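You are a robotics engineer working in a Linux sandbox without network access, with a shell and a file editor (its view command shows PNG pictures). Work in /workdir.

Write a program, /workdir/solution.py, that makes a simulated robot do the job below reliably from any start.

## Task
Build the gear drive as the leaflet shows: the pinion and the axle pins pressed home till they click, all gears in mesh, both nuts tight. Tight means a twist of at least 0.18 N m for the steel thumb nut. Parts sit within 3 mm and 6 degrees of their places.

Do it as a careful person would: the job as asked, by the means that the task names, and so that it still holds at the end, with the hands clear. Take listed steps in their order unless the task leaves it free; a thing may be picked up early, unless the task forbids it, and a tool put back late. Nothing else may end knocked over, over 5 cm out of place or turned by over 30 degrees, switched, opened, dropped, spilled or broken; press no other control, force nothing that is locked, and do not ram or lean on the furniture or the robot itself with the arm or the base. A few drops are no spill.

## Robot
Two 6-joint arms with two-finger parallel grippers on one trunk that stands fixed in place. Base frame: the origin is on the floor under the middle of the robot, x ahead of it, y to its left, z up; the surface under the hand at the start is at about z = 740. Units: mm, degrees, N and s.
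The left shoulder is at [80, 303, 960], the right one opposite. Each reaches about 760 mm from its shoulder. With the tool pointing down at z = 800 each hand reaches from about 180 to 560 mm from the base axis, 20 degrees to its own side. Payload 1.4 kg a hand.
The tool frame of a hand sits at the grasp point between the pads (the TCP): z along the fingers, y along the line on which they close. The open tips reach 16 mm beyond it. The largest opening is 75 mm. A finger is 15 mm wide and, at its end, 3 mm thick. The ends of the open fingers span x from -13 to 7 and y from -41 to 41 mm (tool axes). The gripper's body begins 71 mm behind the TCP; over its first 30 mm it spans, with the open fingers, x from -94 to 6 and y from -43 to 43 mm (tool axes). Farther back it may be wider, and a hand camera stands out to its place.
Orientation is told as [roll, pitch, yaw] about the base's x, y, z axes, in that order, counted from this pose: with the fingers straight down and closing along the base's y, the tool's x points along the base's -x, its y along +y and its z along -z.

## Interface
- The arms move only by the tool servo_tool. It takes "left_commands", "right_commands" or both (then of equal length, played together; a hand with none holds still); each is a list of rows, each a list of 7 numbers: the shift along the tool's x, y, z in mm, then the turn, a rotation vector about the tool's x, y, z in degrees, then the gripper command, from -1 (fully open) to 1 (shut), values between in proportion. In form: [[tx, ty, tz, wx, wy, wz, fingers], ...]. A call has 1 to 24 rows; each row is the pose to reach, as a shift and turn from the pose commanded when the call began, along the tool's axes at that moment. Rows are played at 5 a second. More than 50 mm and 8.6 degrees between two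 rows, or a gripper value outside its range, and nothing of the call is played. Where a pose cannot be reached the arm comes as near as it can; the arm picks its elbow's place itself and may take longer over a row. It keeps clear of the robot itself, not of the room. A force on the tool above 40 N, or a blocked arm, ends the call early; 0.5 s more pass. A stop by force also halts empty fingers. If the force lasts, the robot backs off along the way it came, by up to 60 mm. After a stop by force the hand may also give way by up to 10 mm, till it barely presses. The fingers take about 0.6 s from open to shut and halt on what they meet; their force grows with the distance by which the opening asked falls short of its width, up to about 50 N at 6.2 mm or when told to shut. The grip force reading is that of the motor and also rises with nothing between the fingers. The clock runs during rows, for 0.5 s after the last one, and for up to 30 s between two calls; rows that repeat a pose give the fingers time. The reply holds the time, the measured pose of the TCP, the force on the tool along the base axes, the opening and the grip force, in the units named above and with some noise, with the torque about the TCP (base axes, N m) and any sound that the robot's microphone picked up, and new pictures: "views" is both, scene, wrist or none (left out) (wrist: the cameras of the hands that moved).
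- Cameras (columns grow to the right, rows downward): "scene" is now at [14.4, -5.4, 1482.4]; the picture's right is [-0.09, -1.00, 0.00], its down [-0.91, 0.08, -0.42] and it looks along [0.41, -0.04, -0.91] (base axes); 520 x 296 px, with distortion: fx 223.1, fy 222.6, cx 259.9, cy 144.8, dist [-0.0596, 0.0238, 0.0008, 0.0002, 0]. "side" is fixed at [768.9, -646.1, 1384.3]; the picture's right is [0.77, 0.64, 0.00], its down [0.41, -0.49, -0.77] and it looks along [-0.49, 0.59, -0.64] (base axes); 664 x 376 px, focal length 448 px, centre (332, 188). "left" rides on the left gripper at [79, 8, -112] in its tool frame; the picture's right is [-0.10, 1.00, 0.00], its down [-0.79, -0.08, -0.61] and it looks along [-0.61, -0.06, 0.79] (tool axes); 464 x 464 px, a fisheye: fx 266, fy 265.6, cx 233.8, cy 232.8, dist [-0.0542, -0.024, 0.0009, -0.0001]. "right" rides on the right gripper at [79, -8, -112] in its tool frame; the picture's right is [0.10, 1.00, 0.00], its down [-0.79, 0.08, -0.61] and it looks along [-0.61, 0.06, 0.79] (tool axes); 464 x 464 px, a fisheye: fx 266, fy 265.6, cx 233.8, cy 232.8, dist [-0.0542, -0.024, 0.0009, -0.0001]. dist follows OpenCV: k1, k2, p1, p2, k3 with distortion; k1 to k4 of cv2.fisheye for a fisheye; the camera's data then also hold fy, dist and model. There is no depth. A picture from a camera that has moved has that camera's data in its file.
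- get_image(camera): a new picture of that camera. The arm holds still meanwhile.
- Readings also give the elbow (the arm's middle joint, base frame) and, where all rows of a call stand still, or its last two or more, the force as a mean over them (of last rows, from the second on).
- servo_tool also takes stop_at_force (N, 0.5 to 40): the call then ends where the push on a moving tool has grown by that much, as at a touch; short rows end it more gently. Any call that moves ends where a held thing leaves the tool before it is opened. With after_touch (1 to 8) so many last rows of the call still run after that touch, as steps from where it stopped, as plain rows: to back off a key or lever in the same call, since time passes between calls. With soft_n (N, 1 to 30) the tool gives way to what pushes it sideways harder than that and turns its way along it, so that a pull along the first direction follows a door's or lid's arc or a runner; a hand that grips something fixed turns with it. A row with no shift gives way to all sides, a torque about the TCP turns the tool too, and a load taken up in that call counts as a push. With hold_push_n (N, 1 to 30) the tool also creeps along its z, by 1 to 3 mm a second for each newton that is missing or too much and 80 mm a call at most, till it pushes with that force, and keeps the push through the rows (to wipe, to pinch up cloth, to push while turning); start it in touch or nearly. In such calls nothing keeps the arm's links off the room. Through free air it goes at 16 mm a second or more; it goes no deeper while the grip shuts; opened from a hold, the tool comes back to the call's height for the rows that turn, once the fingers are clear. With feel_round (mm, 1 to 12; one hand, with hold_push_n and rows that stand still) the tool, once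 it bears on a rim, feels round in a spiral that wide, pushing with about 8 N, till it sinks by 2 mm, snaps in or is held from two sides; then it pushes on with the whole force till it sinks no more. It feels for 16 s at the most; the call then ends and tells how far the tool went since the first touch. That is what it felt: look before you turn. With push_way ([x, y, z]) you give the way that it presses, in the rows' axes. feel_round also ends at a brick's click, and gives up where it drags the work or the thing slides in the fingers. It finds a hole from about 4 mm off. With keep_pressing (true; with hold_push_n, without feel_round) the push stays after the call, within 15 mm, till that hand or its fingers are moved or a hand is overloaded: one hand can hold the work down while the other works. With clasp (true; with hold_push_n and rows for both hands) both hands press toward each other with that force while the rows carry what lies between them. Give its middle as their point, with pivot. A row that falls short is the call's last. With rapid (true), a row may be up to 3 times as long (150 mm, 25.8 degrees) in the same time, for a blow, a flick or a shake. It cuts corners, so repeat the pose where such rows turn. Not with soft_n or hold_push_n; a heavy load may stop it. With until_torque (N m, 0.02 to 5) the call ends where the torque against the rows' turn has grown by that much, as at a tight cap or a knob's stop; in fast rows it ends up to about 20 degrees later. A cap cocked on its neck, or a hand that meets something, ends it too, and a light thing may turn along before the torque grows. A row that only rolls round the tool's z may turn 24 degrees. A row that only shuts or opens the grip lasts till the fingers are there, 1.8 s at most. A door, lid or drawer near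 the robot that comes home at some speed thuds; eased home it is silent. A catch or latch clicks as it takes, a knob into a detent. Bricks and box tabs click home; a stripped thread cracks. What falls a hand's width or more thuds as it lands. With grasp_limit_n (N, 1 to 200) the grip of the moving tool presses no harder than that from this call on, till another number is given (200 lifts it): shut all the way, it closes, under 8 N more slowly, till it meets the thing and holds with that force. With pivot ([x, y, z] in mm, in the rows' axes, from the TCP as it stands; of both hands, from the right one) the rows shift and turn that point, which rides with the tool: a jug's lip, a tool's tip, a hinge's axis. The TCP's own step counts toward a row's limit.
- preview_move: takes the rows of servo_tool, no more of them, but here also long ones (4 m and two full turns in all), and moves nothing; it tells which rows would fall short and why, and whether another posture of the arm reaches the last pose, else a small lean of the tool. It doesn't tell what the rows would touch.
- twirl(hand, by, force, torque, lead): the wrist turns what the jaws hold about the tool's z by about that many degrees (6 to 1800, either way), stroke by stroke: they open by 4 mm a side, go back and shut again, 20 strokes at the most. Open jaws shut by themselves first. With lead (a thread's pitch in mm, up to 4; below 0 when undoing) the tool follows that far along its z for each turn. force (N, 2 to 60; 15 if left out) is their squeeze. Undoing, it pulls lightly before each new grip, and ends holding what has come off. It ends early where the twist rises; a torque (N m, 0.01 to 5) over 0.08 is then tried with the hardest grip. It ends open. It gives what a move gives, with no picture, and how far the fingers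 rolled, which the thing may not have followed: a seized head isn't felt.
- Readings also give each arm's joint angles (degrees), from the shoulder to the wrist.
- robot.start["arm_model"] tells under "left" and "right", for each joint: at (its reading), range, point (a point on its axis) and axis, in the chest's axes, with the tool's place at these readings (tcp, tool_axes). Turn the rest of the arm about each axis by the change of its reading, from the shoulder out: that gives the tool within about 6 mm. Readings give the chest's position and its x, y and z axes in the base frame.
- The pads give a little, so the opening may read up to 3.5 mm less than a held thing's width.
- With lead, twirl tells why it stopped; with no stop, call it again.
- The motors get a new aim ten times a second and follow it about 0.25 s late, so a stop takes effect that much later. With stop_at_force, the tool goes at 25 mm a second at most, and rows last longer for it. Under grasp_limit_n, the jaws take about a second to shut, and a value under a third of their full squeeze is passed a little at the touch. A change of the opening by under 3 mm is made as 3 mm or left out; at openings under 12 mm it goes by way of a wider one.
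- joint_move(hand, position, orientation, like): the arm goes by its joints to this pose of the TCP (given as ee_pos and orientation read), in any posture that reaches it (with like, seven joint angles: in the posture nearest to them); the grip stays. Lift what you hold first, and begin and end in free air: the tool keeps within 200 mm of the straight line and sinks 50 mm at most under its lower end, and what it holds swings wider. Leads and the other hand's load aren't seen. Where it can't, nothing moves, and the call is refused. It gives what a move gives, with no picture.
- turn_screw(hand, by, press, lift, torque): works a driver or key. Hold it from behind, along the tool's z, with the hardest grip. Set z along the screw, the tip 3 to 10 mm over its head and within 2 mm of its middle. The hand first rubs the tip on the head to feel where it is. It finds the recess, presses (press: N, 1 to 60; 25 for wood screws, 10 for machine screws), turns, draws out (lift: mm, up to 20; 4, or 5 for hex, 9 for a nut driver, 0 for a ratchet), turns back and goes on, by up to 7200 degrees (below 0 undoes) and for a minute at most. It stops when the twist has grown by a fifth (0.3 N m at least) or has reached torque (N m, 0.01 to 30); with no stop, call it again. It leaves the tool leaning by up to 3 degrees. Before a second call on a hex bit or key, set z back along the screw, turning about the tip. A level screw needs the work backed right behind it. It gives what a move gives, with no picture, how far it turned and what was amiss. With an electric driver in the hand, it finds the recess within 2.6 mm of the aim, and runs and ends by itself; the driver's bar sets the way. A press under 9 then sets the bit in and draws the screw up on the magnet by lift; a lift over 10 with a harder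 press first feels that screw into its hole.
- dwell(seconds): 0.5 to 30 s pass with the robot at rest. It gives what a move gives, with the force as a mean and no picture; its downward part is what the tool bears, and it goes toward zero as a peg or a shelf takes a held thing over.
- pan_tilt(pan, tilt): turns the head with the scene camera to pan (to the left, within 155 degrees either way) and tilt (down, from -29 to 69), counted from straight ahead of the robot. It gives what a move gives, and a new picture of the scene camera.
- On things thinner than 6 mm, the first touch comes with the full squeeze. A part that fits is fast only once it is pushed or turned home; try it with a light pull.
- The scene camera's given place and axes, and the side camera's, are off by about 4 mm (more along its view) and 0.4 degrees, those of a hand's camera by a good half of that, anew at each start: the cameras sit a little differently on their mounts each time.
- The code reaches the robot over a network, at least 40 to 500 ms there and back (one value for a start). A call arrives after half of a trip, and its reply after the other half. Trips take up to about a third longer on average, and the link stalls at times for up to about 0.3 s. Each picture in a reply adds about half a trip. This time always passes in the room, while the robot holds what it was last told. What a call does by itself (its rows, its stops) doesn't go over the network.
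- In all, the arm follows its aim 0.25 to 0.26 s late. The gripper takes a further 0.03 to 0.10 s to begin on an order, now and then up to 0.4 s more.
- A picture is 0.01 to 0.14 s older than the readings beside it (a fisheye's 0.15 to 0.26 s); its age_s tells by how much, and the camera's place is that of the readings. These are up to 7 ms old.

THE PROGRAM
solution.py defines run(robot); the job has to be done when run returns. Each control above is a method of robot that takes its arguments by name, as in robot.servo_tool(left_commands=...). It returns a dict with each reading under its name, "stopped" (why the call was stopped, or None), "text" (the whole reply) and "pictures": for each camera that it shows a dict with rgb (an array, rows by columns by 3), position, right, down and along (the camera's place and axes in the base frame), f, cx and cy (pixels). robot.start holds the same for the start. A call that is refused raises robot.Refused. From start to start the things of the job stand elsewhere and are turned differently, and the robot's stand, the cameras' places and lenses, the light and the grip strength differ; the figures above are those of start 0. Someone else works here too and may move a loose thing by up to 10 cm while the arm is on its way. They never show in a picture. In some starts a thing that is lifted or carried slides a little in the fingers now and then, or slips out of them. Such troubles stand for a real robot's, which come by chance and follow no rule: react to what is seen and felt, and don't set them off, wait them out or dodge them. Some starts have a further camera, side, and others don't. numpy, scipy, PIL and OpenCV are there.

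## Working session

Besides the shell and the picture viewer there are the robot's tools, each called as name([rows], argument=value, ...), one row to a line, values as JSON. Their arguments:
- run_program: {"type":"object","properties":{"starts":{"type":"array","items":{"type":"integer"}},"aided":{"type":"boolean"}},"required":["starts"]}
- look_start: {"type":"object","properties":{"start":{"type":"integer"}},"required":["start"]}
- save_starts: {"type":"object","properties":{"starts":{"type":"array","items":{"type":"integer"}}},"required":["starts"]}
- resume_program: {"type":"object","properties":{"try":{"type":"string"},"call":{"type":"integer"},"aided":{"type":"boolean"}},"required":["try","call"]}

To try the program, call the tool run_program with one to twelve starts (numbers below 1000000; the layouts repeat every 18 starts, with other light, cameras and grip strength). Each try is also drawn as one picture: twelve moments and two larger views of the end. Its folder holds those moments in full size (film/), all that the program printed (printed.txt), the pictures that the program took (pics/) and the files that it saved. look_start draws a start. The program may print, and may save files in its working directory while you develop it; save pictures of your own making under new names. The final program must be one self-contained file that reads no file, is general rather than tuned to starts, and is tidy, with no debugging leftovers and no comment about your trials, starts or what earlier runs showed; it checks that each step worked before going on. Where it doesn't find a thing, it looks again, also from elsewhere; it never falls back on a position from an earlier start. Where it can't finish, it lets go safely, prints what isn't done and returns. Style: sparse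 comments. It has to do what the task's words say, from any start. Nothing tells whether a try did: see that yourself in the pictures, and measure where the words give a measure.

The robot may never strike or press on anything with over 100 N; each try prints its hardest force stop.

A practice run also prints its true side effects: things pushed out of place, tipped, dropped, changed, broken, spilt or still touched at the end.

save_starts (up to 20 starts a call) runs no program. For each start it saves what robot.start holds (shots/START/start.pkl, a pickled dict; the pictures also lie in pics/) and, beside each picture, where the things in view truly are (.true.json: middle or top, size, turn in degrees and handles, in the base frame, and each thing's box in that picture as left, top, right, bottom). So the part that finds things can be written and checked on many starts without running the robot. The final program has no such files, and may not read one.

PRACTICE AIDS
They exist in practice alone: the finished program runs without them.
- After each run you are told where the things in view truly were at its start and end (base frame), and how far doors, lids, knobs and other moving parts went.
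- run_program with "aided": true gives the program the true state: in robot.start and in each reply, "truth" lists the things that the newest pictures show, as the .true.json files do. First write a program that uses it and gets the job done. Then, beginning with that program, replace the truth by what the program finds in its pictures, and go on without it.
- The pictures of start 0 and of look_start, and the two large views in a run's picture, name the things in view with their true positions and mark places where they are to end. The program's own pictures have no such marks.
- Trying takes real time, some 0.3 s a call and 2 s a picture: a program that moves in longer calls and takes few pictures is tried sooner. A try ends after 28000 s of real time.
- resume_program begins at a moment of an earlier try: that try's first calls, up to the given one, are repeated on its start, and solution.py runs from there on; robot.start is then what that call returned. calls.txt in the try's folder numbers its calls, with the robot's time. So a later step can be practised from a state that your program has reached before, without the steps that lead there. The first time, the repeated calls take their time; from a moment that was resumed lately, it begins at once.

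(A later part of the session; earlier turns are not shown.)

```bash
cd /workdir && cat src/i_bench.py src/h_find.py
```

```text
# ---------------------------------------------------------------- the workplace

HOME = np.array([-35, -8, 104, 76, 90, 0.0])
SURE, LIKELY = 0.45, 0.52
ON_MAT = (3, 3, 0.7, 0.2, 0.2, 3)


@dataclass(eq=False)
class Thing:
    """A thing is fixed if it is not to be fetched, lost if it is not at its pose, astray if it has fallen over."""
    shape: Shape
    pose: np.ndarray
    fixed: bool = False
    lost: bool = False
    astray: bool = False

    def gap(self, points):
        local = moved(inverse(self.pose), points.reshape(-1, 3))
        return cylinder_gap(local, self.shape.cylinders).reshape(points.shape[:-1])


def least_gap(points, things):
    """For each set of points, the least room between them and these things, up to 25."""
    gaps = np.full(points.shape[:-1], 25.0)
    for thing in things:
        near = norm(points - thing.pose[:3, 3]) < extent(thing.shape) + 25
        gaps[near] = np.minimum(gaps[near], thing.gap(points[near]))
    return gaps.min(1)


class Bench:
    """Both arms and what is known of the things before them."""

    def __init__(self, robot):
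        self.robot = robot
        self.arms = [Arm(robot, 'left'), Arm(robot, 'right')]
        self.plate = Thing(Plate(), np.eye(4), True)
        self.things = []
        self.wanted = dict(KIT)
        self.random = np.random.default_rng(0)

    def gap(self, arm, poses, opening, without=(), load=None):
        """The least room round the hand in each of these poses, the mat aside."""
        points = hand_points(round(opening))
        if load:
            points = np.vstack([points, moved(load.pose, surface(load.shape.cylinders))])
        points = moved(np.reshape(poses, (-1, 4, 4)), points)
        things = [thing for thing in [self.plate] + self.things if thing not in without]
        return np.minimum(room_gap(points, arm.chain.base).min(1), least_gap(points, things))

    def grip_gap(self, arm, poses, grip, without=()):
        """Like gap for the open hand; as it shuts, it must not catch another loose thing either."""
        loose = [thing for thing in self.things if not (thing.fixed or thing.lost or thing in without)]
        shut = moved(np.reshape(poses, (-1, 4, 4)), hand_points(round(grip.width - 2)))
        return np.minimum(self.gap(arm, poses, grip.opening, without), least_gap(shut, loose))

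    def lowest(self, arm, poses, opening=None):
        points = hand_points(round(arm.opening if opening is None else opening))
        if arm.held:
            points = np.vstack([points, moved(arm.held.pose, surface(arm.held.shape.cylinders))])
        return moved(poses, points)[..., 2].min(-1)

    def above(self, arm, pose, height):
        """A pose this much higher; beside the plinth it is also farther from that."""
        beside = moved(inverse(arm.chain.base), pose[:3, 3])[0] < PLINTH[1, 0] + 40
        aside = np.multiply.outer(beside * np.minimum(0.75 * height, 27), arm.chain.stand[:3, 0])
        return frame(aside) @ raised(pose, height)

    def way_up(self, arm, joints, floor):
        """Joints that lift the hand and its load above floor, straight up as far as that goes."""
        path, pose = [joints], arm.chain.pose(joints)
        heights = np.arange(20, floor - self.lowest(arm, pose) + 20, 20)
        if len(heights):
            for higher, solved in zip(*arm.chain.solve(self.above(arm, pose, heights), joints)):
                if not (solved and higher[2] > 28):
                    break
                path.append(higher)
        while self.lowest(arm, arm.chain.pose(path[-1])) < floor - 1 and len(path) < 30:
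            path.append(np.minimum(path[-1] + (0, -3, 0, 3, 0, 0), arm.chain.limits[:, 1] - 3))
        return path

    def travel(self, arm, goal, settle=False, **options):
        """Moves to these joints over everything that stands in the way."""
        ending = arm.run_up(goal) if settle else [goal]
        opening = max(arm.opening, options.get('opening') or 0)
        for floor in (80, 115, 160, 210):
            up, down = self.way_up(arm, arm.joints, floor), self.way_up(arm, ending[0], floor)
            count = int(abs(down[-1] - up[-1]).max() / 1.5) + 2
            across = arm.chain.pose(np.linspace(up[-1], down[-1], count))
            if min(self.gap(arm, across, opening, load=arm.held).min(), self.lowest(arm, across).min()) > 16:
                break
        else:
            raise Trouble(f'there is no free way for the {arm.side} arm')
        shares = (1 - np.cos(np.linspace(0, np.pi, count // 4 + 2)[1:, None])) / 2
        arm.follow(up[1:] + list(up[-1] + shares * (down[-1] - up[-1])) + down[-2::-1] + list(ending[1:]),
                   learn=settle, **options)

    def park(self, arm):
        if abs(arm.joints - HOME).max() > 5:
            self.travel(arm, HOME, hold=0)
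            arm.jump(HOME)

    def use(self, arm):
        for other in self.arms:
            if other is not arm:
                self.park(other)

    def unhidden(self, thing, edges, eye):
        """The edges of a thing that no other thing hides."""
        for other in [self.plate] + self.things:
            if other is not thing and not other.lost:
                to_other = inverse(other.pose) @ thing.pose
                wider = np.array(other.shape.cylinders, float) + (0, 0, 1, 0, 0.5)
                edges = edges[~blocked(moved(to_other, edges[:, :3]), moved(to_other, eye), wider)]
        return edges

    def sight_plate(self, arm, view):
        """Corrects the arm's model by where the picture shows the plate, if need be allowing for wide play."""
        usual = arm.chain.cov
        vague = np.trace(arm.chain.doubt(arm.joints, arm.mount)[1][:3, :3]) > 30
        searches = [(0, 0.65, 120)] * 8 if vague else [(0, 0.65, 40), (WIDE_PLAY, 0.7, 70)]
        for attempt, (play, share, hits) in enumerate(searches):
            arm.chain.cov = usual + play
            cov = arm.chain.doubt(arm.joints, arm.mount)[1]
            start = self.random.multivariate_normal(np.zeros(6), cov) if attempt and vague else None
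            found = fit(view, lambda eye, coarse: self.unhidden(self.plate, Plate().edges(eye, coarse), eye),
                        lambda values: inverse(view.pose @ twist(values)), cov, start)
            if found.share > share and found.hits.sum() > hits:
                trace('WIDE', found.values) if attempt and not vague else None
                arm.chain.learn(arm.joints, arm.mount, found.values, found.cov)
                view.pose = arm.pose @ arm.mount
                return True
        arm.chain.cov = usual
        return False

    def showing(self, view, thing):
        """The share of a thing's edges that a picture can show."""
        pose = inverse(view.pose) @ thing.pose
        edges = thing.shape.edges(inverse(pose)[:3, 3], True)
        free = self.unhidden(thing, edges, inverse(pose)[:3, 3])
        return view.shows(moved(pose, free[:, :3])).sum() / len(edges)

    def sight(self, view, thing, spread, fresh=False):
        """Where the picture shows a standing thing, and how well it fits there."""
        found = measure(view, thing.shape,
                        lambda eye, coarse: self.unhidden(thing, thing.shape.edges(eye, coarse), eye),
                        inverse(view.pose) @ thing.pose, spread, fresh=fresh)
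        return view.pose @ found.pose, found

    def confirm(self, views, thing, fresh=False):
        """Checks a loose thing in its best picture and corrects its pose. Gives the share of edges found."""
        ranks = [(self.showing(view, thing), norm(view.pose[:3, 3] - thing.pose[:3, 3]), view) for view in views]
        showing, distance, view = max(ranks, key=lambda rank: rank[0] ** 2 / rank[1])
        if showing < 0.55 or distance > 480:
            return None
        pose, found = max((self.sight(view, thing, ON_MAT, anew) for anew in {fresh, fresh or thing.shape.keyed}),
                          key=lambda pair: pair[1].hits.sum())
        if thing.shape is NUT and distance < 260:
            upturned = measure(view, NUT, NUT.upturned_edges, inverse(view.pose) @ thing.pose, ON_MAT)
            if upturned.share > max(found.share, 0.65):
                thing.pose, thing.astray = frame((*(view.pose @ upturned.pose)[:2, 3], 0)) @ NUT.flip, True
                return upturned.share
        if found.share > SURE:
            thing.pose = frame((*pose[:2, 3], thing.pose[2, 3]), heading(pose) * UP)
            if thing.shape is PIN and upturned_pin([view], thing.pose) > 0.2:
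                thing.pose, thing.astray = thing.pose @ PIN.flip, True
        return found.share

    def update(self, views, near=np.inf, strict=True):
        """Checks the loose things in these pictures, and searches them for what is missing."""
        def least(shape):
            return shape.certain if strict else LIKELY

        for thing in self.things:
            distance = min(norm(view.pose[:3, 3] - thing.pose[:3, 3]) for view in views)
            if distance < near and not (thing.fixed or thing.astray):
                share = self.confirm(views, thing)
                thing.lost = thing.lost if share is None else share < (least(thing.shape) if thing.lost else SURE)
        for shape in PARTS:
            count = self.wanted[shape.name]
            missing = count - len(self.loose(shape))
            if missing <= 0:
                continue
            finds = []
            for score, pose in [pair for pair in candidates(shape, views) if self.vacant(pair[1][:3, 3])][:missing + 3]:
                thing = Thing(shape, pose)
                share = self.confirm(views, thing, fresh=True) or 0
                footless = shape is PIN and abs(upturned_pin(views, thing.pose)) < 0.2
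                if share > least(shape) and score * share > 0.22 and not footless:
                    finds.append((score * share, thing))
            for _, thing in sorted(finds, key=lambda pair: -pair[0]):
                if len(self.loose(shape)) < count and self.vacant(thing.pose[:3, 3]):
                    self.register(thing)

    def register(self, thing):
        """Takes in a find, in place of the nearest lost thing of its kind."""
        if lost := self.lost(thing.shape):
            self.things.remove(min(lost, key=lambda other: norm(other.pose[:3, 3] - thing.pose[:3, 3])))
        self.things.append(thing)

    def lost(self, shape):
        return [thing for thing in self.things if thing.shape.name == shape.name and thing.lost]

    def loose(self, shape):
        return [thing for thing in self.things if thing.shape.name == shape.name and not (thing.fixed or thing.lost)]

    def vacant(self, place):
        column = np.array([(*place[:2], z) for z in (3, 14)])
        return not over_plate(place) and all(thing.lost or thing.gap(column).min() > 3 for thing in self.things)

    def viewpoints(self, arm, spots, tilts, height):
        """Joints from which the hand's camera sees one of these spots."""
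        options = grid(range(len(spots)), np.arange(0, 360, 20), tilts)
        poses = hand_pose((0, 0, height), options[:, 1], options[:, 2])
        eyes, ways = moved(poses, arm.mount[None, :3, 3])[:, 0], poses[:, :3, :3] @ (-0.26, 0, 0.97)
        seen = eyes - ways * eyes[:, 2:] / ways[:, 2:]
        shifts = np.c_[np.array(spots, float)[options[:, 0].astype(int), :2] - seen[:, :2], np.zeros(len(seen))]
        poses = frame(shifts) @ poses
        joints, good = arm.chain.reach(poses)
        good &= ~behind_plinth(*(moved(inverse(arm.chain.base), points + shifts) for points in (seen, eyes)))
        good &= arm.misgiving(poses) < 0.7
        good[good] = (self.gap(arm, poses[good], 75) > 20) & (self.lowest(arm, poses[good], 75) > height - 45)
        return joints[good], options[good]

    def find_stand(self):
        for arm in self.arms:
            arm.jump(HOME)
        for pan, tilt in ((0, 60), (15, 55), (-15, 55), (0, 45), (0, 68)):
            plate = find_plate(View(self.robot.pan_tilt(pan=pan, tilt=tilt)['pictures']['scene']), 745)
            if plate is not None:
                for arm in self.arms:
                    arm.chain.stand = arm.chain.base = inverse(plate)
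                return
        raise Trouble('the base plate is not to be seen')

    def calibrate(self, arm):
        """Looks at the plate from the postures in which the arm's model is least sure."""
        self.use(arm)
        seen = mounted = 0
        for attempt in range(14):
            if seen < 2:
                joints, options = self.viewpoints(arm, [(0, 0)], (10, 25), 170)
                order = np.argsort(abs(wrapped(options[:, 1] - 90)) + abs(joints[:, 5]) / 2 + options[:, 2])
                goal = joints[order[attempt % len(order)]]
            else:
                joints, _ = self.viewpoints(arm, [(-50, 0), (50, 0)], (-15, 0, 20, 40), 135)
                goal = max(joints, key=lambda q: np.linalg.slogdet(arm.chain.doubt(q, arm.mount)[1])[1])
            self.travel(arm, goal, hold=3, opening=75)
            view = arm.view()
            mounted += mounted < 3 and arm.fit_mount(view)
            seen += mounted and self.sight_plate(arm, view)
            if seen == 8:
                return
        if seen < 4:
            raise Trouble(f'the {arm.side} camera does not find the plate')


# ---------------------------------------------------------------- finding things

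def find_plate(view, table):
    """The plate's pose in the robot's frame, from a picture of the head's camera."""
    pace = 4.0
    xs, ys = np.arange(60, 800, pace), np.arange(-500, 500, pace)
    points = moved(inverse(view.pose), grid(xs, ys, [table + DECK])).reshape(len(xs), len(ys), 3)
    top = sample(view.blurred(0.7), view.pixels(points))
    top /= np.median(top, (0, 1)) / MAT_COLOUR
    best = (0, None)
    for yaw in range(0, 360, 4):
        cells = grid(np.arange(-42, 43) * pace, np.arange(-42, 43) * pace, [0])
        x, y, _ = moved(spin(-yaw), cells).T
        model = np.where(((abs(x) < 130) & (abs(y) < 45))[:, None], (225, 195, 135), MAT_COLOUR)
        grey = (abs(np.hypot(x - RING, y) - 28) < 3.5) & (x < RING + 20)
        model[grey | (np.hypot(x[:, None] - SOCKETS, y[:, None]).min(1) < 9)] = 120
        mask = ((abs(x) < 160) & (abs(y) < 80)).reshape(85, 85)
        model = (model.reshape(85, 85, 3) - model[mask.ravel()].mean(0)) * mask[..., None]
        match = cv2.matchTemplate(top, model.astype(np.float32), cv2.TM_CCORR)
        inside = mask.astype(np.float32)
        sums = np.dstack([cv2.matchTemplate(top[..., k], inside, cv2.TM_CCORR) for k in range(3)])
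        spread = cv2.matchTemplate((top ** 2).sum(2), inside, cv2.TM_CCORR) - (sums ** 2).sum(2) / mask.sum()
        _, score, _, (j, i) = cv2.minMaxLoc(match / np.sqrt(np.maximum(spread, 1e5) * (model ** 2).sum()))
        if score > best[0]:
            best = (score, frame((xs[i + 42], ys[j + 42], table), yaw * UP))
    score, rough = best
    if score < 0.55:
        return None
    found = fit(view, Plate().edges, lambda values: inverse(view.pose) @ rough @ twist(values),
                np.diag([8, 8, 15, 0.05, 0.05, 3]) ** 2, reach=4)
    return rough @ twist(found.values) if found.share > 0.4 else None


CELL = 2.0
CELLS = np.arange(-470, 471, CELL), np.arange(-240, 241, CELL)


def from_above(views, tint, height):
    """A map of how well the pictures show this tint at this height, and of where they show anything."""
    total = weight = np.float32(1e-12)
    for view in views:
        points = np.float32(moved(inverse(view.pose), grid(*CELLS, [height])))
        pixels = np.clip(view.pixels(points), 0, view.size - 1)
        nearness = sample(view.clear, pixels) * (100 / norm(points)) ** 4
        total, weight = total + nearness * sample(view.likeness(tint), pixels), weight + nearness
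    seen = weight > 1e-4
    return [np.float32(image).reshape(len(CELLS[0]), -1) for image in (seen * total / weight, seen)]


def contrast(like, seen, inside, outside):
    """The mean likeness under one mask less that under another, at every place."""
    means = []
    for mask in (inside, outside):
        sums = [cv2.filter2D(image, -1, np.float32(mask / mask.sum())) for image in (like, seen)]
        means.append(sums[0] / np.maximum(sums[1], 0.75))
    return means[0] - means[1]


def candidates(shape, views):
    """Poses on the mat at which the colours suggest this shape, each with its score."""
    reach = 70 if isinstance(shape, Bar) else int(shape.badge[1] / CELL) + 5
    cells = CELL * grid(*2 * [np.arange(-reach, reach + 1)], [0]).reshape(2 * reach + 1, -1, 3)
    if isinstance(shape, Bar):
        maps, yaws = from_above(views, TINTS[shape.step], shape.rest + shape.height), np.arange(0, 180, 4)
        beyond = [(abs(moved(spin(-yaw), cells)) - (128, 11, 99)).max(-1) for yaw in yaws]
        scores = np.array([contrast(*maps, out < 0, (out > 2) & (out < 10)) for out in beyond])
    else:
        inner, outer, *heights = shape.badge
        yaws, radii = [0], norm(cells)
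        masks = (radii >= inner) & (radii <= outer), abs(radii - outer - 6) <= 2.5
        scores = np.mean([[contrast(*from_above(views, TINTS[shape.step], z), *masks)] for z in heights], 0)
    best = scores.max(0)
    peaks = np.argwhere((best == cv2.dilate(best, np.ones((9, 9)))) & (best > 0.15))
    found = [(best[i, j], frame((CELLS[0][i], CELLS[1][j], shape.rest), yaws[scores[:, i, j].argmax()] * UP))
             for i, j in peaks]
    return sorted(found, key=lambda pair: -pair[0])


def best_turn(view, shape, pose):
    """The turn about its axis at which the part's marks stand out most; pose is in the camera's frame."""
    marks, turns = shape.marks(), shape.turns
    points = moved(pose @ spin(turns), marks[:, :3])
    seen = sample(view.clear, view.pixels(points))
    if shape.teeth:
        local = moved(spin(turns), marks[:, :3]).reshape(-1, 3)
        seen *= ~blocked(local, inverse(pose)[:3, 3], shape.solid).reshape(seen.shape)
    colours = np.log(sample(view.blurred(0.7), view.pixels(points)) + 8)
    score = 0
    for level in np.unique(marks[:, 2]) if shape.teeth else [marks[:, 2]]:
        weight = (seen * (marks[:, 2] == level))[..., None]
        mean = (weight * colours).sum((0, 1)) / (weight.sum() + 1e-6)
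        score = score + (weight * (colours - mean) * marks[:, 3:]).sum((1, 2))
    return turns[np.argmax(score)]


def measure(view, shape, model, pose, spread, pivot=np.eye(4), fresh=False, scan=()):
    """Fits a part that is expected at pose in the camera's frame, give or take spread about its pivot.

    The fit is also started from each small motion in scan.
    """
    def place(values):
        return pose @ pivot @ twist(values) @ inverse(pivot)

    def refine(start, reach):
        turn = spin(best_turn(view, shape, place(start)) if shape.teeth or fresh and shape.keyed else 0)
        return fit(view, model, lambda values: place(values) @ turn, cov, start, reach)

    cov = np.diag(spread) ** 2
    if shape.teeth:
        tries = [refine(fit(view, lambda eye, coarse: model(eye, True), place, cov).values, 2.5)]
    else:
        tries = [refine(np.zeros(6), None)]
    if len(scan):
        tries += [refine(start, 2) for start in scan]
        return max(tries, key=lambda found: shape.rating(view, found) / (30 + norm(found.values)))
    if tries[0].share < 0.62 and not fresh:
        wide = 0.7 * np.diag(spread)[np.array(spread) * (1, 1, 1, 0, 0, 0) > 0.9]
        tries += [refine(start, 2.5) for start in np.vstack([np.zeros(6), wide, -wide])]
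    return max(tries, key=lambda found: found.hits.sum())


def upturned_pin(views, pose):
    """How much more the top of a pin in this pose looks like its dark foot than its other end does."""
    heights, steps = np.arange(0.5, PIN.height), []
    for view in views:
        to_camera = inverse(view.pose) @ pose
        eye = inverse(to_camera)[:3, 3]
        points = moved(to_camera, np.outer(heights, UP) + 4 * unit(eye * (1, 1, 0)))
        if norm(eye[:2]) > 0.3 * norm(eye) and view.shows(points).all():
            shades = np.log(sample(view.blurred(0.7), view.pixels(points))[:, 1] + 8)
            steps.append(np.convolve(shades, np.repeat((1, -1), 6) / 6, 'same'))
    step = np.median(steps, 0) if steps else 0 * heights
    return -step[48:62].min() - step[8:22].max()


def silhouettes(view, pose, points):
    """A polygon for each cylinder of a surface, in sixteenths of a pixel."""
    pixels = np.int32(16 * view.pixels(moved(inverse(view.pose) @ pose, points)))
    return [cv2.convexHull(rims) for rims in pixels.reshape(-1, 24, 2)]


def painted(size, polygons, corner=(0, 0)):
    canvas = np.zeros(size, np.uint8)
    for polygon in polygons:
        cv2.fillConvexPoly(canvas, polygon - 16 * np.int32(corner), 1, shift=4)
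    return canvas > 0


def evidence(view, shape, known):
    """How much each pixel of the table speaks for and against the part; known poses and cylinders say little."""
    like = np.maximum(np.max([view.likeness(TINTS[step]) for step in shape.colours], 0) - 0.12, 0) / 0.88
    weight = view.clear * cv2.fillPoly(0 * like, [np.int32(view.pixels(moved(inverse(view.pose), TABLE)))], 1)
    for pose, cylinders in known:
        for polygon in silhouettes(view, pose, surface(np.add(cylinders, (0, 0, 1.5, -1, 1.5)))):
            if np.ptp(polygon, 0).max() < 16 * 250 and (mask := painted(like.shape, [polygon])).any():
                weight[mask] *= like[mask] * (np.quantile(like[mask], 0.75) < 0.26)
    return like * weight, np.maximum((1 - like) * weight, 0.15 * (1 - weight))


def blobs(views, clues):
    """Places in space at which several pictures show the part's colour, the likeliest first."""
    axes = np.arange(-460, 461, 4), np.arange(-232, 233, 4), np.arange(5, 90, 7)
    total, count = 0, 1.5
    for view, (pro, con) in zip(views, clues):
        points = np.float32(moved(inverse(view.pose), grid(*axes)))
        pixels = np.clip(view.pixels(points), 0, view.size - 1)
        near = sample(view.clear, pixels) * (norm(points) < 380)
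        total, count = total + near * sample(cv2.GaussianBlur(pro - 0.5 * con, (0, 0), 2), pixels), count + near
    aloft = (abs(grid(*axes)) > (150, 70, 30)) @ (1, 1, 2) > 2
    scores = np.reshape(total / count - aloft, [len(axis) for axis in axes]) - axes[2] / 1000
    best = np.float32(scores.max(2))
    peaks = np.argwhere((best == cv2.dilate(best, np.ones((13, 13)))) & (best > 0.08))
    peaks = sorted(peaks, key=lambda peak: -best[tuple(peak)])
    return [np.array([axes[0][i], axes[1][j], axes[2][scores[i, j].argmax()]]) for i, j in peaks]


def fit_blob(shape, views, clues, place):
    """The pose near a place in which the part's outline best covers its colour, and how well it does.

    A pose in which the part would tip further, or would float, counts for less.
    """
    def pose_of(values):
        x, y, rise, azimuth, tip, roll = values
        tips = np.outer(tip + np.array([0, -1.5, 1.5, -4, 4, -10, 10]), (0, 1, 0))
        turns = spin(azimuth) @ frame(turn=tips) @ spin(roll * shape.keyed)
        heights = -moved(turns, points - centre)[..., 2].min(1)
        rise = max(rise, 0)
        floating = min(rise, abs(rise - DECK), 3) if abs(x) < 135 and abs(y) < 50 else min(rise, 8)
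        doubt = 0.8 * min((heights[0] - heights.min()) / size, 0.1) + 0.008 * floating
        return frame((x, y, rise + heights[0])) @ turns[0] @ frame(-centre), doubt

    def misfit(values):
        (pose, doubt), both, either = pose_of(values), 0, 1
        for view, corner, pro, con in crops:
            mask = painted(pro.shape, silhouettes(view, pose, points), corner)
            both, either = both + pro[mask].sum(), either + pro.sum() + con[mask].sum()
        return doubt - both / either

    x, y, radius, foot, top = np.transpose(shape.cylinders)
    centre = np.average(np.c_[x, y, (foot + top) / 2], 0, radius ** 2 * (top - foot))
    points, crops = surface(shape.cylinders), []
    size = norm(points - centre).max()
    for view, (pro, con) in sorted(zip(views, clues), key=lambda pair: norm(pair[0].pose[:3, 3] - place)):
        middle = moved(inverse(view.pose), place)
        if len(crops) < 4 and norm(middle) < 380 and view.shows(middle[None])[0]:
            pixel, half = view.pixels(middle), (1.5 * size + 6) * view.focal[0] / norm(middle)
            (left, top), (right, bottom) = np.int32(np.maximum([pixel - half, pixel + half], 0))
            crops.append((view, (left, top), pro[top:bottom, left:right], con[top:bottom, left:right]))
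    if len(crops) < 2:
        return 0, None
    bounds = [(c - 0.7 * size - 4, c + 0.7 * size + 4) for c in place[:2]]
    bounds += [(max(-6, place[2] - 2 * size), place[2] + 4), (-200, 200)]
    search = partial(differential_evolution, misfit, seed=0, popsize=8, maxiter=50, polish=False)
    found = min((search(bounds + [tips, (-200, 200)]) for tips in [(-10, 100), (80, 190)][:len(shape.cylinders)]),
                key=lambda found: found.fun)
    return -found.fun, pose_of(found.x)[0]
```

```bash
cd /workdir && cat src/d_shapes.py
```

```text
# ---------------------------------------------------------------- the things

DECK = 11.6
SOCKET_TOP = 25.5
SOCKETS = (-0.28, -36.88, -73.48)
RING = 50.25
RING_TOP = 19.7
SHAFT = -14.0
STUDS = (-114.05, 114.25)
STUD_TOP = 93.6
THREAD_TOP = 85.0
THREAD_PITCH = 1.25
MAT = grid(np.arange(-400, 401, 20), np.arange(-180, 191, 20), [0])
MAT = MAT[(abs(MAT[:, 0]) > 150) | (abs(MAT[:, 1]) > 65)]
TABLE = outline(np.array([(-1, -1), (1, -1), (1, 1), (-1, 1), (-1, -1)]) * (480, 231), 0, gap=10)[:, :3]

# Log of red and of blue over green, less that of the mat.
TINTS = {LIGHT: (-0.125, 0.17), GREY: (-0.125, 0.17), DARK: (-0.11, 0.15, -0.4), RED: (0.42, 0.12),
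         YELLOW: (0, -0.5), ORANGE: (0.32, -0.36), BLUE: (-0.31, 0.39), WOOD: (0.11, -0.17)}


@dataclass
class Grip:
    """Where a part is held: the fingertips stay above floor and first open by spare beyond its width.

    The pads' middle lies along the part's x axis by ahead, and past the part, as the camera looks, by beyond.
    """
    width: float
    floor: float
    spare: float = 10
    yaws: tuple = tuple(range(0, 360, 15))
    cost: float = 0
    ahead: float = 0
    beyond: float = 0

    @property
    def opening(self):
        return self.width + self.spare

    def hand(self, yaw, tilt):
        angle = np.radians(tilt)
        height = self.floor + 7 * (abs(np.cos(angle)) + abs(np.sin(angle)))
        middle = np.multiply.outer(height, UP) + (self.ahead, 0, 0) + self.beyond * radial(yaw)
        return hand_pose(middle, yaw, tilt) @ frame(-PAD)


@dataclass
class Pinch(Grip):
    """A hold on a part that lies anyhow, with the pads' middle at this place of the part's frame."""
    middle: np.ndarray = None

    def hand(self, yaw, tilt):
        return hand_pose(self.middle, yaw, tilt) @ frame((self.beyond, 0, 0) - PAD)


class Shape:
    """What all things have: rest is the height at which they wait, feet the points that meet their mates.

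    certain is the share of its edges that a thing shows only if it stands upright. With the hand tilted by more
    than steepest, it is not seen well enough for its mate. It has slid in the fingers if it is rated better elsewhere
    by the factor convincing; there it is looked for at these tips.
    """
    keyed, teeth, rest, certain, steepest, convincing, tips = False, 0, 0, 0.66, 90, 1.3, (0,)
    feet = [(0, 0, 0)]

    def rating(self, view, found):
        """How much speaks for the height of a part in the fingers: upright edges do not count."""
        return found.support @ (1 - abs(found.edges[:, 5]))

    @property
    def slender(self):
        return self.height > 50

    @property
    def set_tilts(self):
        """The hand's tilts at which it can stand the thing on the mat."""
        return (-54, 58) if self.slender else (-34, 49)

    @property
    def colours(self):
        return [GREY if self.step == DARK else self.step]


class Plate(Shape):
    name = 'base plate'
    cylinders = ([(x, 0, 8.8, DECK, SOCKET_TOP) for x in SOCKETS] + [(x, 0, 4, DECK, STUD_TOP) for x in STUDS])
    fittings = ([(RING + x, y, 3, DECK, RING_TOP) for x, y, _ in 28 * radial(np.arange(52, 309, 12))]
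                + [(x, y, 8, 0, DECK) for x in range(-78, 79, 12) for y in (-51, 51)]
                + [(x, y, 9, 0, DECK) for x in (-139, 139) for y in range(-24, 25, 12)])

    def edges(self, eye, coarse):
        rows = [arc((114.3, -28, DECK), 4.6, RED)]
        for s in (-1, 1):
            rows += [line((-118, 44.87 * s, DECK), (118, 44.87 * s, DECK), (0, s, 0), PALE, 3),
                     line((130 * s, -33, DECK), (130 * s, 33, DECK), (s, 0, 0), PALE, 3)]
        for k, corner in enumerate([(118, 33), (-118, 33), (-118, -33), (118, -33)]):
            rows.append(arc((*corner, DECK), 12, PALE, 90 * k, 90 * k + 90, 2.5))
        rims = [arc((x, 0, SOCKET_TOP - 0.1), 8.8, GREY, gap=1.5) for x in SOCKETS]
        rims += [arc((RING, 0, RING_TOP), radius, GREY, 52, 308, 2) for radius in (30.73, 25.3)]
        rims[-1][:, 6:9] *= -1
        rims = np.vstack(rims)
        if coarse:
            rows.append(rims[~facing(rims, eye)])
        else:
            rows += [top_rim(rims, eye)] + [arc((x, 0, SOCKET_TOP - 0.1), 4.25, DARK, gap=1.5) for x in SOCKETS]
        edges = np.vstack(rows)
        return edges[~blocked(edges[:, :3], eye, self.cylinders)]


class Round(Shape):
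    """A part that stands on its axis, as levels of (radius, foot, top, teeth).

    Its badge is a ring (inner radius, outer radius, heights) that shows its colour from above.
    """
    turns = np.arange(-90, 90, 0.5)

    def __init__(self, name, step, bore, levels, badge, *grips):
        self.name, self.step, self.bore, self.levels, self.badge = name, step, bore, levels, badge
        self.grips = [*grips, *(replace(grip, beyond=3.5, cost=grip.cost + 20) for grip in grips)]
        self.height = levels[-1][2]
        self.flip = frame(self.height * UP, (0, 180, 0))
        self.teeth = levels[0][3]
        self.cylinders = [(0, 0, radius, foot, top) for radius, foot, top, _ in levels]
        self.solid = [(0, 0, radius - 3.7 * (teeth > 0), foot, top) for radius, foot, top, teeth in levels]

    def edges(self, eye, coarse):
        rows, crease = [], ANY if norm(eye) < 180 and self is not PINION else LIGHT
        for radius, foot, top, teeth in self.levels:
            if teeth == 10 and (coarse or norm(eye) > 220 if foot else coarse and norm(eye) < 180):
                continue
            if teeth and not coarse:
                rows.append(cog(teeth, radius, foot, top, eye, LIGHT if foot else self.step))
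            else:
                rows.append(drum((0, 0), radius - 1.8 * (teeth > 0), foot, top, eye, self.step, crease))
        if self.bore:
            rows.append(arc((0, 0, self.height), self.bore, DARK, gap=0.8))
        edges = np.vstack(rows)
        edges = edges[~blocked(edges[:, :3], eye, self.solid)]
        if self is SLEEVE and not coarse:
            edges[(edges[:, 2] == self.height) & (edges[:, 5] == 0), 9:] = ANY
        before_itself = blocked(edges[:, :3], 2 * edges[:, :3] - eye, self.solid)
        edges[before_itself & (edges[:, 9:] == self.step).all(1), 9:] = ANY
        return edges[edges[:, 9:].any(1)] if coarse else edges

    def marks(self):
        """Points that tell its turn, each with the colour by which it stands out."""
        rows = [np.zeros((0, 6))]
        for radius, foot, top, teeth in self.levels:
            for k in range(2 * teeth):
                colour = LIGHT if foot else np.add(LIGHT, self.step) / 2
                sign = (-1) ** (k + (teeth > 10))
                rows.append(np.r_[(radius - 1.6) * radial(k * 180 / teeth) + top * UP, sign * np.array(colour)])
        return np.vstack(rows)


class Nut(Round):
    """Its wall mirrors the room, so only its top shows."""
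    certain = 0.8

    def edges(self, eye, coarse):
        return np.vstack([arc((0, 0, self.height), self.levels[-1][0], GREY if coarse else ANY),
                          arc((0, 0, self.height), self.bore, ANY, gap=0.8)])

    def upturned_edges(self, eye, coarse):
        (hub, _, waist, _), (radius, _, top, _) = self.levels
        rows = [arc((0, 0, top - waist), radius, GREY if coarse else ANY), arc((0, 0, top), self.bore, ANY, gap=0.8)]
        edges = np.vstack(rows if coarse else rows + [arc((0, 0, top), hub, ANY, gap=0.8)])
        return edges[~blocked(edges[:, :3], eye, [(0, 0, hub, top - waist, top)])]


class Pin(Round):
    """A polished pin with a chamfered top and a dark foot, with or without the wooden holder in which it stands."""
    convincing, tips = 3, range(-21, 22, 3)

    def top_shows(self, view, pose):
        """How much the place of its top looks like an even, colourless disc."""
        def shades(points):
            logs = np.log((sample(view.rgb, view.pixels(moved(pose, points))) + 8) / (MAT_COLOUR + 8))
            return np.c_[logs[:, 1], 3 * (logs[:, ::2] - logs[:, 1:2])]

        way = unit(inverse(pose)[:3, 3] * (1, 1, 0))
        row = np.outer(np.linspace(-1.6, 1.6, 5), np.cross(UP, way)) + self.height * UP
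        disc = shades(np.vstack([row - 0.9 * way, row, row + 0.9 * way]))
        mean = disc.mean(0)
        near, far = (np.median(norm(shades(row + step) - mean)) for step in (4 * way - 2 * UP, 1.2 * UP - 4 * way))
        greyness = np.clip(mean[1:] @ TINTS[GREY] / (3 * norm(TINTS[GREY]) ** 2), 0.05, 0.8)
        return max(np.sqrt(near * far) - norm(disc - mean).mean(), 0) * greyness

    def rating(self, view, found):
        """Both ends must show."""
        top = max(self.top_shows(view, found.pose @ frame(rise * UP)) for rise in (-1.5, -0.7, 0, 0.7))
        return (top + 0.15) * (found.support @ np.where((found.edges[:, 9:] == LIGHT).all(1), 1, 0.15) + 2)

    def edges(self, eye, coarse):
        radius, foot, top, _ = self.levels[-1]
        rows = [arc((0, 0, top), 2.85, GREY if coarse else ANY, gap=0.5)]
        if foot:
            holder = drum((0, 0), self.levels[0][0], 0, foot, eye, WOOD)
            rows += [holder[facing(holder, eye) <= (holder[:, 2] == foot)], arc((0, 0, foot), 4.3, -np.array(WOOD))]
        elif not coarse:
            shoulder = arc((0, 0, 13.9), radius, LIGHT, gap=0.6)
            rows += [flanks((0, 0), radius, 14, top - 2, eye, ANY)[::2],
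                     shoulder[shoulder[:, :2] @ unit(eye[:2]) > 1.8]]
        edges = np.vstack(rows)
        return edges[(edges[:, 2] == top) | ~blocked(edges[:, :3], eye, self.solid)]


class Motor(Shape):
    """Its x axis points to the terminal block."""
    name, step, keyed, height, badge = 'motor', RED, True, 36, (19, 25, 20.3)
    turns, colours = np.arange(0, 360, 3), [RED, LIGHT]
    grips = [Grip(67.2, 4, 7.8, (0, 180)), Grip(5.7, 26.5, cost=60, ahead=SHAFT)]
    cylinders = [(0, 0, 24.5, 0, 20.3), (SHAFT, 0, 2.85, 20, 36), (0, 27.5, 6, 19.6, 20.5), (0, -27.5, 6, 19.6, 20.5)]
    cylinders += [(x, y, radius, 4, top) for x, radius, top in ((26, 7, 19.8), (34, 6.5, 19.2), (43, 4.5, 13))
                  for y in (-6, 6)]

    def edges(self, eye, coarse):
        rim = drum((0, 0), 24.57, 3, 20.3, eye, RED)
        side = abs(np.degrees(np.arctan2(rim[:, 1], rim[:, 0])))
        rows = [rim[(side > 36) & (abs(side - 90) > 22) & (rim[:, 2] > 3)], arc((0, 0, 20.7), 19.57, -np.array(RED)),
                line((40, -11.9, 19.26), (40, 11.9, 19.26), (1, 0, 0), LIGHT, 1.2)]
        for s in (-1, 1):
            rows += [line((24, 13.52 * s, 19.9), (30, 13.52 * s, 19.9), (0, s, 0), LIGHT, 1.2),
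                     line((31, 11.9 * s, 19.26), (40, 11.9 * s, 19.26), (0, s, 0), LIGHT, 1.2),
                     outline(s * np.array([(8, 24), (4.3, 33.6), (-4.3, 33.6), (-8, 24)]), 20.6, ANY, 1.5)]
        if not coarse:
            rows += [arc((SHAFT, 0, 36), 2.85, LIGHT), arc((SHAFT, 0, 22.4), 5.27, TEAL)]
        edges = np.vstack(rows)
        return edges[~blocked(edges[:, :3], eye, self.cylinders[:2])]

    def marks(self):
        block = [(x, y, 19.5, *np.add(LIGHT, GREY)) for x in (28, 33, 38) for y in (-8, 0, 8)]
        return np.array(block + [(SHAFT + x, y, 22.4, *TEAL) for x, y, _ in 4 * radial(np.arange(0, 360, 45))])


class Bar(Shape):
    """Its x axis points to the red dot."""
    name, step, keyed, height = 'bridge bar', GREY, True, 6
    turns = np.array([0, 180])
    feet = [(x, 0, 0) for x in STUDS]
    cylinders = [(x, 0, 11.3, 0, 6) for x in np.linspace(-117, 117, 24)]

    def __init__(self, rest):
        self.rest, self.grips = rest, [Grip(22.4, max(-8, 2.2 - rest), 12, (0, 180))]

    def edges(self, eye, coarse):
        corners = [(128.3, -11.25), (128.3, 11.25), (-128.3, 11.25), (-128.3, -11.25), (128.3, -11.25)]
        rows = [outline(corners, 6, GREY if coarse else ANY, 2.5), arc((92.2, 0, 6), 4.7, RED)]
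        return np.vstack(rows + [arc((x, 0, 6), 4.27, ANY) for x in STUDS + SOCKETS])

    def marks(self):
        return np.array([(92.2 + x, y, 6, *RED) for x, y, _ in 2.5 * radial(np.arange(0, 360, 45))])


class Rests(Shape):
    """The two blocks on which the bar waits, in the bar's frame."""
    name, height = 'rests', 0
    cylinders = [(x, y, 5.5, -12.2, 0) for x in (-70, 70) for y in range(-16, 17, 8)]


MOTOR = Motor()
BAR, LYING_BAR = Bar(12.2), Bar(0)
RESTS = Rests()
PINION = Round('pinion', LIGHT, 0, [(11.5, 0, 10.8, 10), (6.9, 10.8, 19, 0)], (0, 9, 14), Grip(13.8, 11.8, 7))
PINION.steepest = 16
PIN = Pin('axle pin', GREY, 0, [(4, 0, 69, 0)], (0, 3, 69), Grip(8, 46))
STOOD_PIN = Pin('axle pin', WOOD, 0, [(11.17, 0, 13, 0), (4, 13, 69, 0)], (5, 11, 13), Grip(8, 46))
HOLDER = Round('pin holder', WOOD, 4.3, [(11.17, 0, 13, 0)], (5, 11, 13))
SPACERS = [Round(f'{colour} spacer', step, 4.27, [(6.95, 0, height, 0)], (0, 7, height - 3),
                 Grip(13.9, max(2.4, height - 18)), Grip(13.9, height - 7, 7, cost=15))
           for colour, step, height in (('yellow', YELLOW, 12), ('orange', ORANGE, 20), ('blue', BLUE, 28))]
GEARS = [Round(f'{colour} gear', step, 4, [(27.4, 0, 5.8, 26), (11.2, 5.8, 15, 10), (6.9, 15, height, 0)],
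               (8, 26, 6), Grip(13.8, floor, 7))
         for colour, step, height, floor in (('yellow', YELLOW, 32, 17.5), ('orange', ORANGE, 24, 15.8))]
GEARS.append(Round('blue gear', BLUE, 3.95, [(27.25, 0, 6, 26), (15.72, 15.3, 16, 0)], (8, 26, 6), Grip(31.4, 7.2)))
SLEEVE = Round('sleeve', DARK, 4.55, [(7.7, 0, 59, 0)], (0, 7.7, 3, 30, 57), Grip(15.4, 35), Grip(15.4, 14, cost=15))
NUT = Nut('thumb nut', GREY, 4.1, [(8, 0, 4.6, 0), (13.66, 4.6, 11.5, 0)], (5, 13.5, 12), Grip(27, 3))
STAND = Round('wooden ring', WOOD, 0, [(17, 0, 13, 0)], (9, 15, 10))
PARTS = [MOTOR, BAR, *GEARS, *SPACERS, NUT, PINION, STOOD_PIN, SLEEVE, PIN, LYING_BAR]
KIT = {shape.name: 1 for shape in PARTS} | {NUT.name: 2, PIN.name: 3, SLEEVE.name: 2}
```

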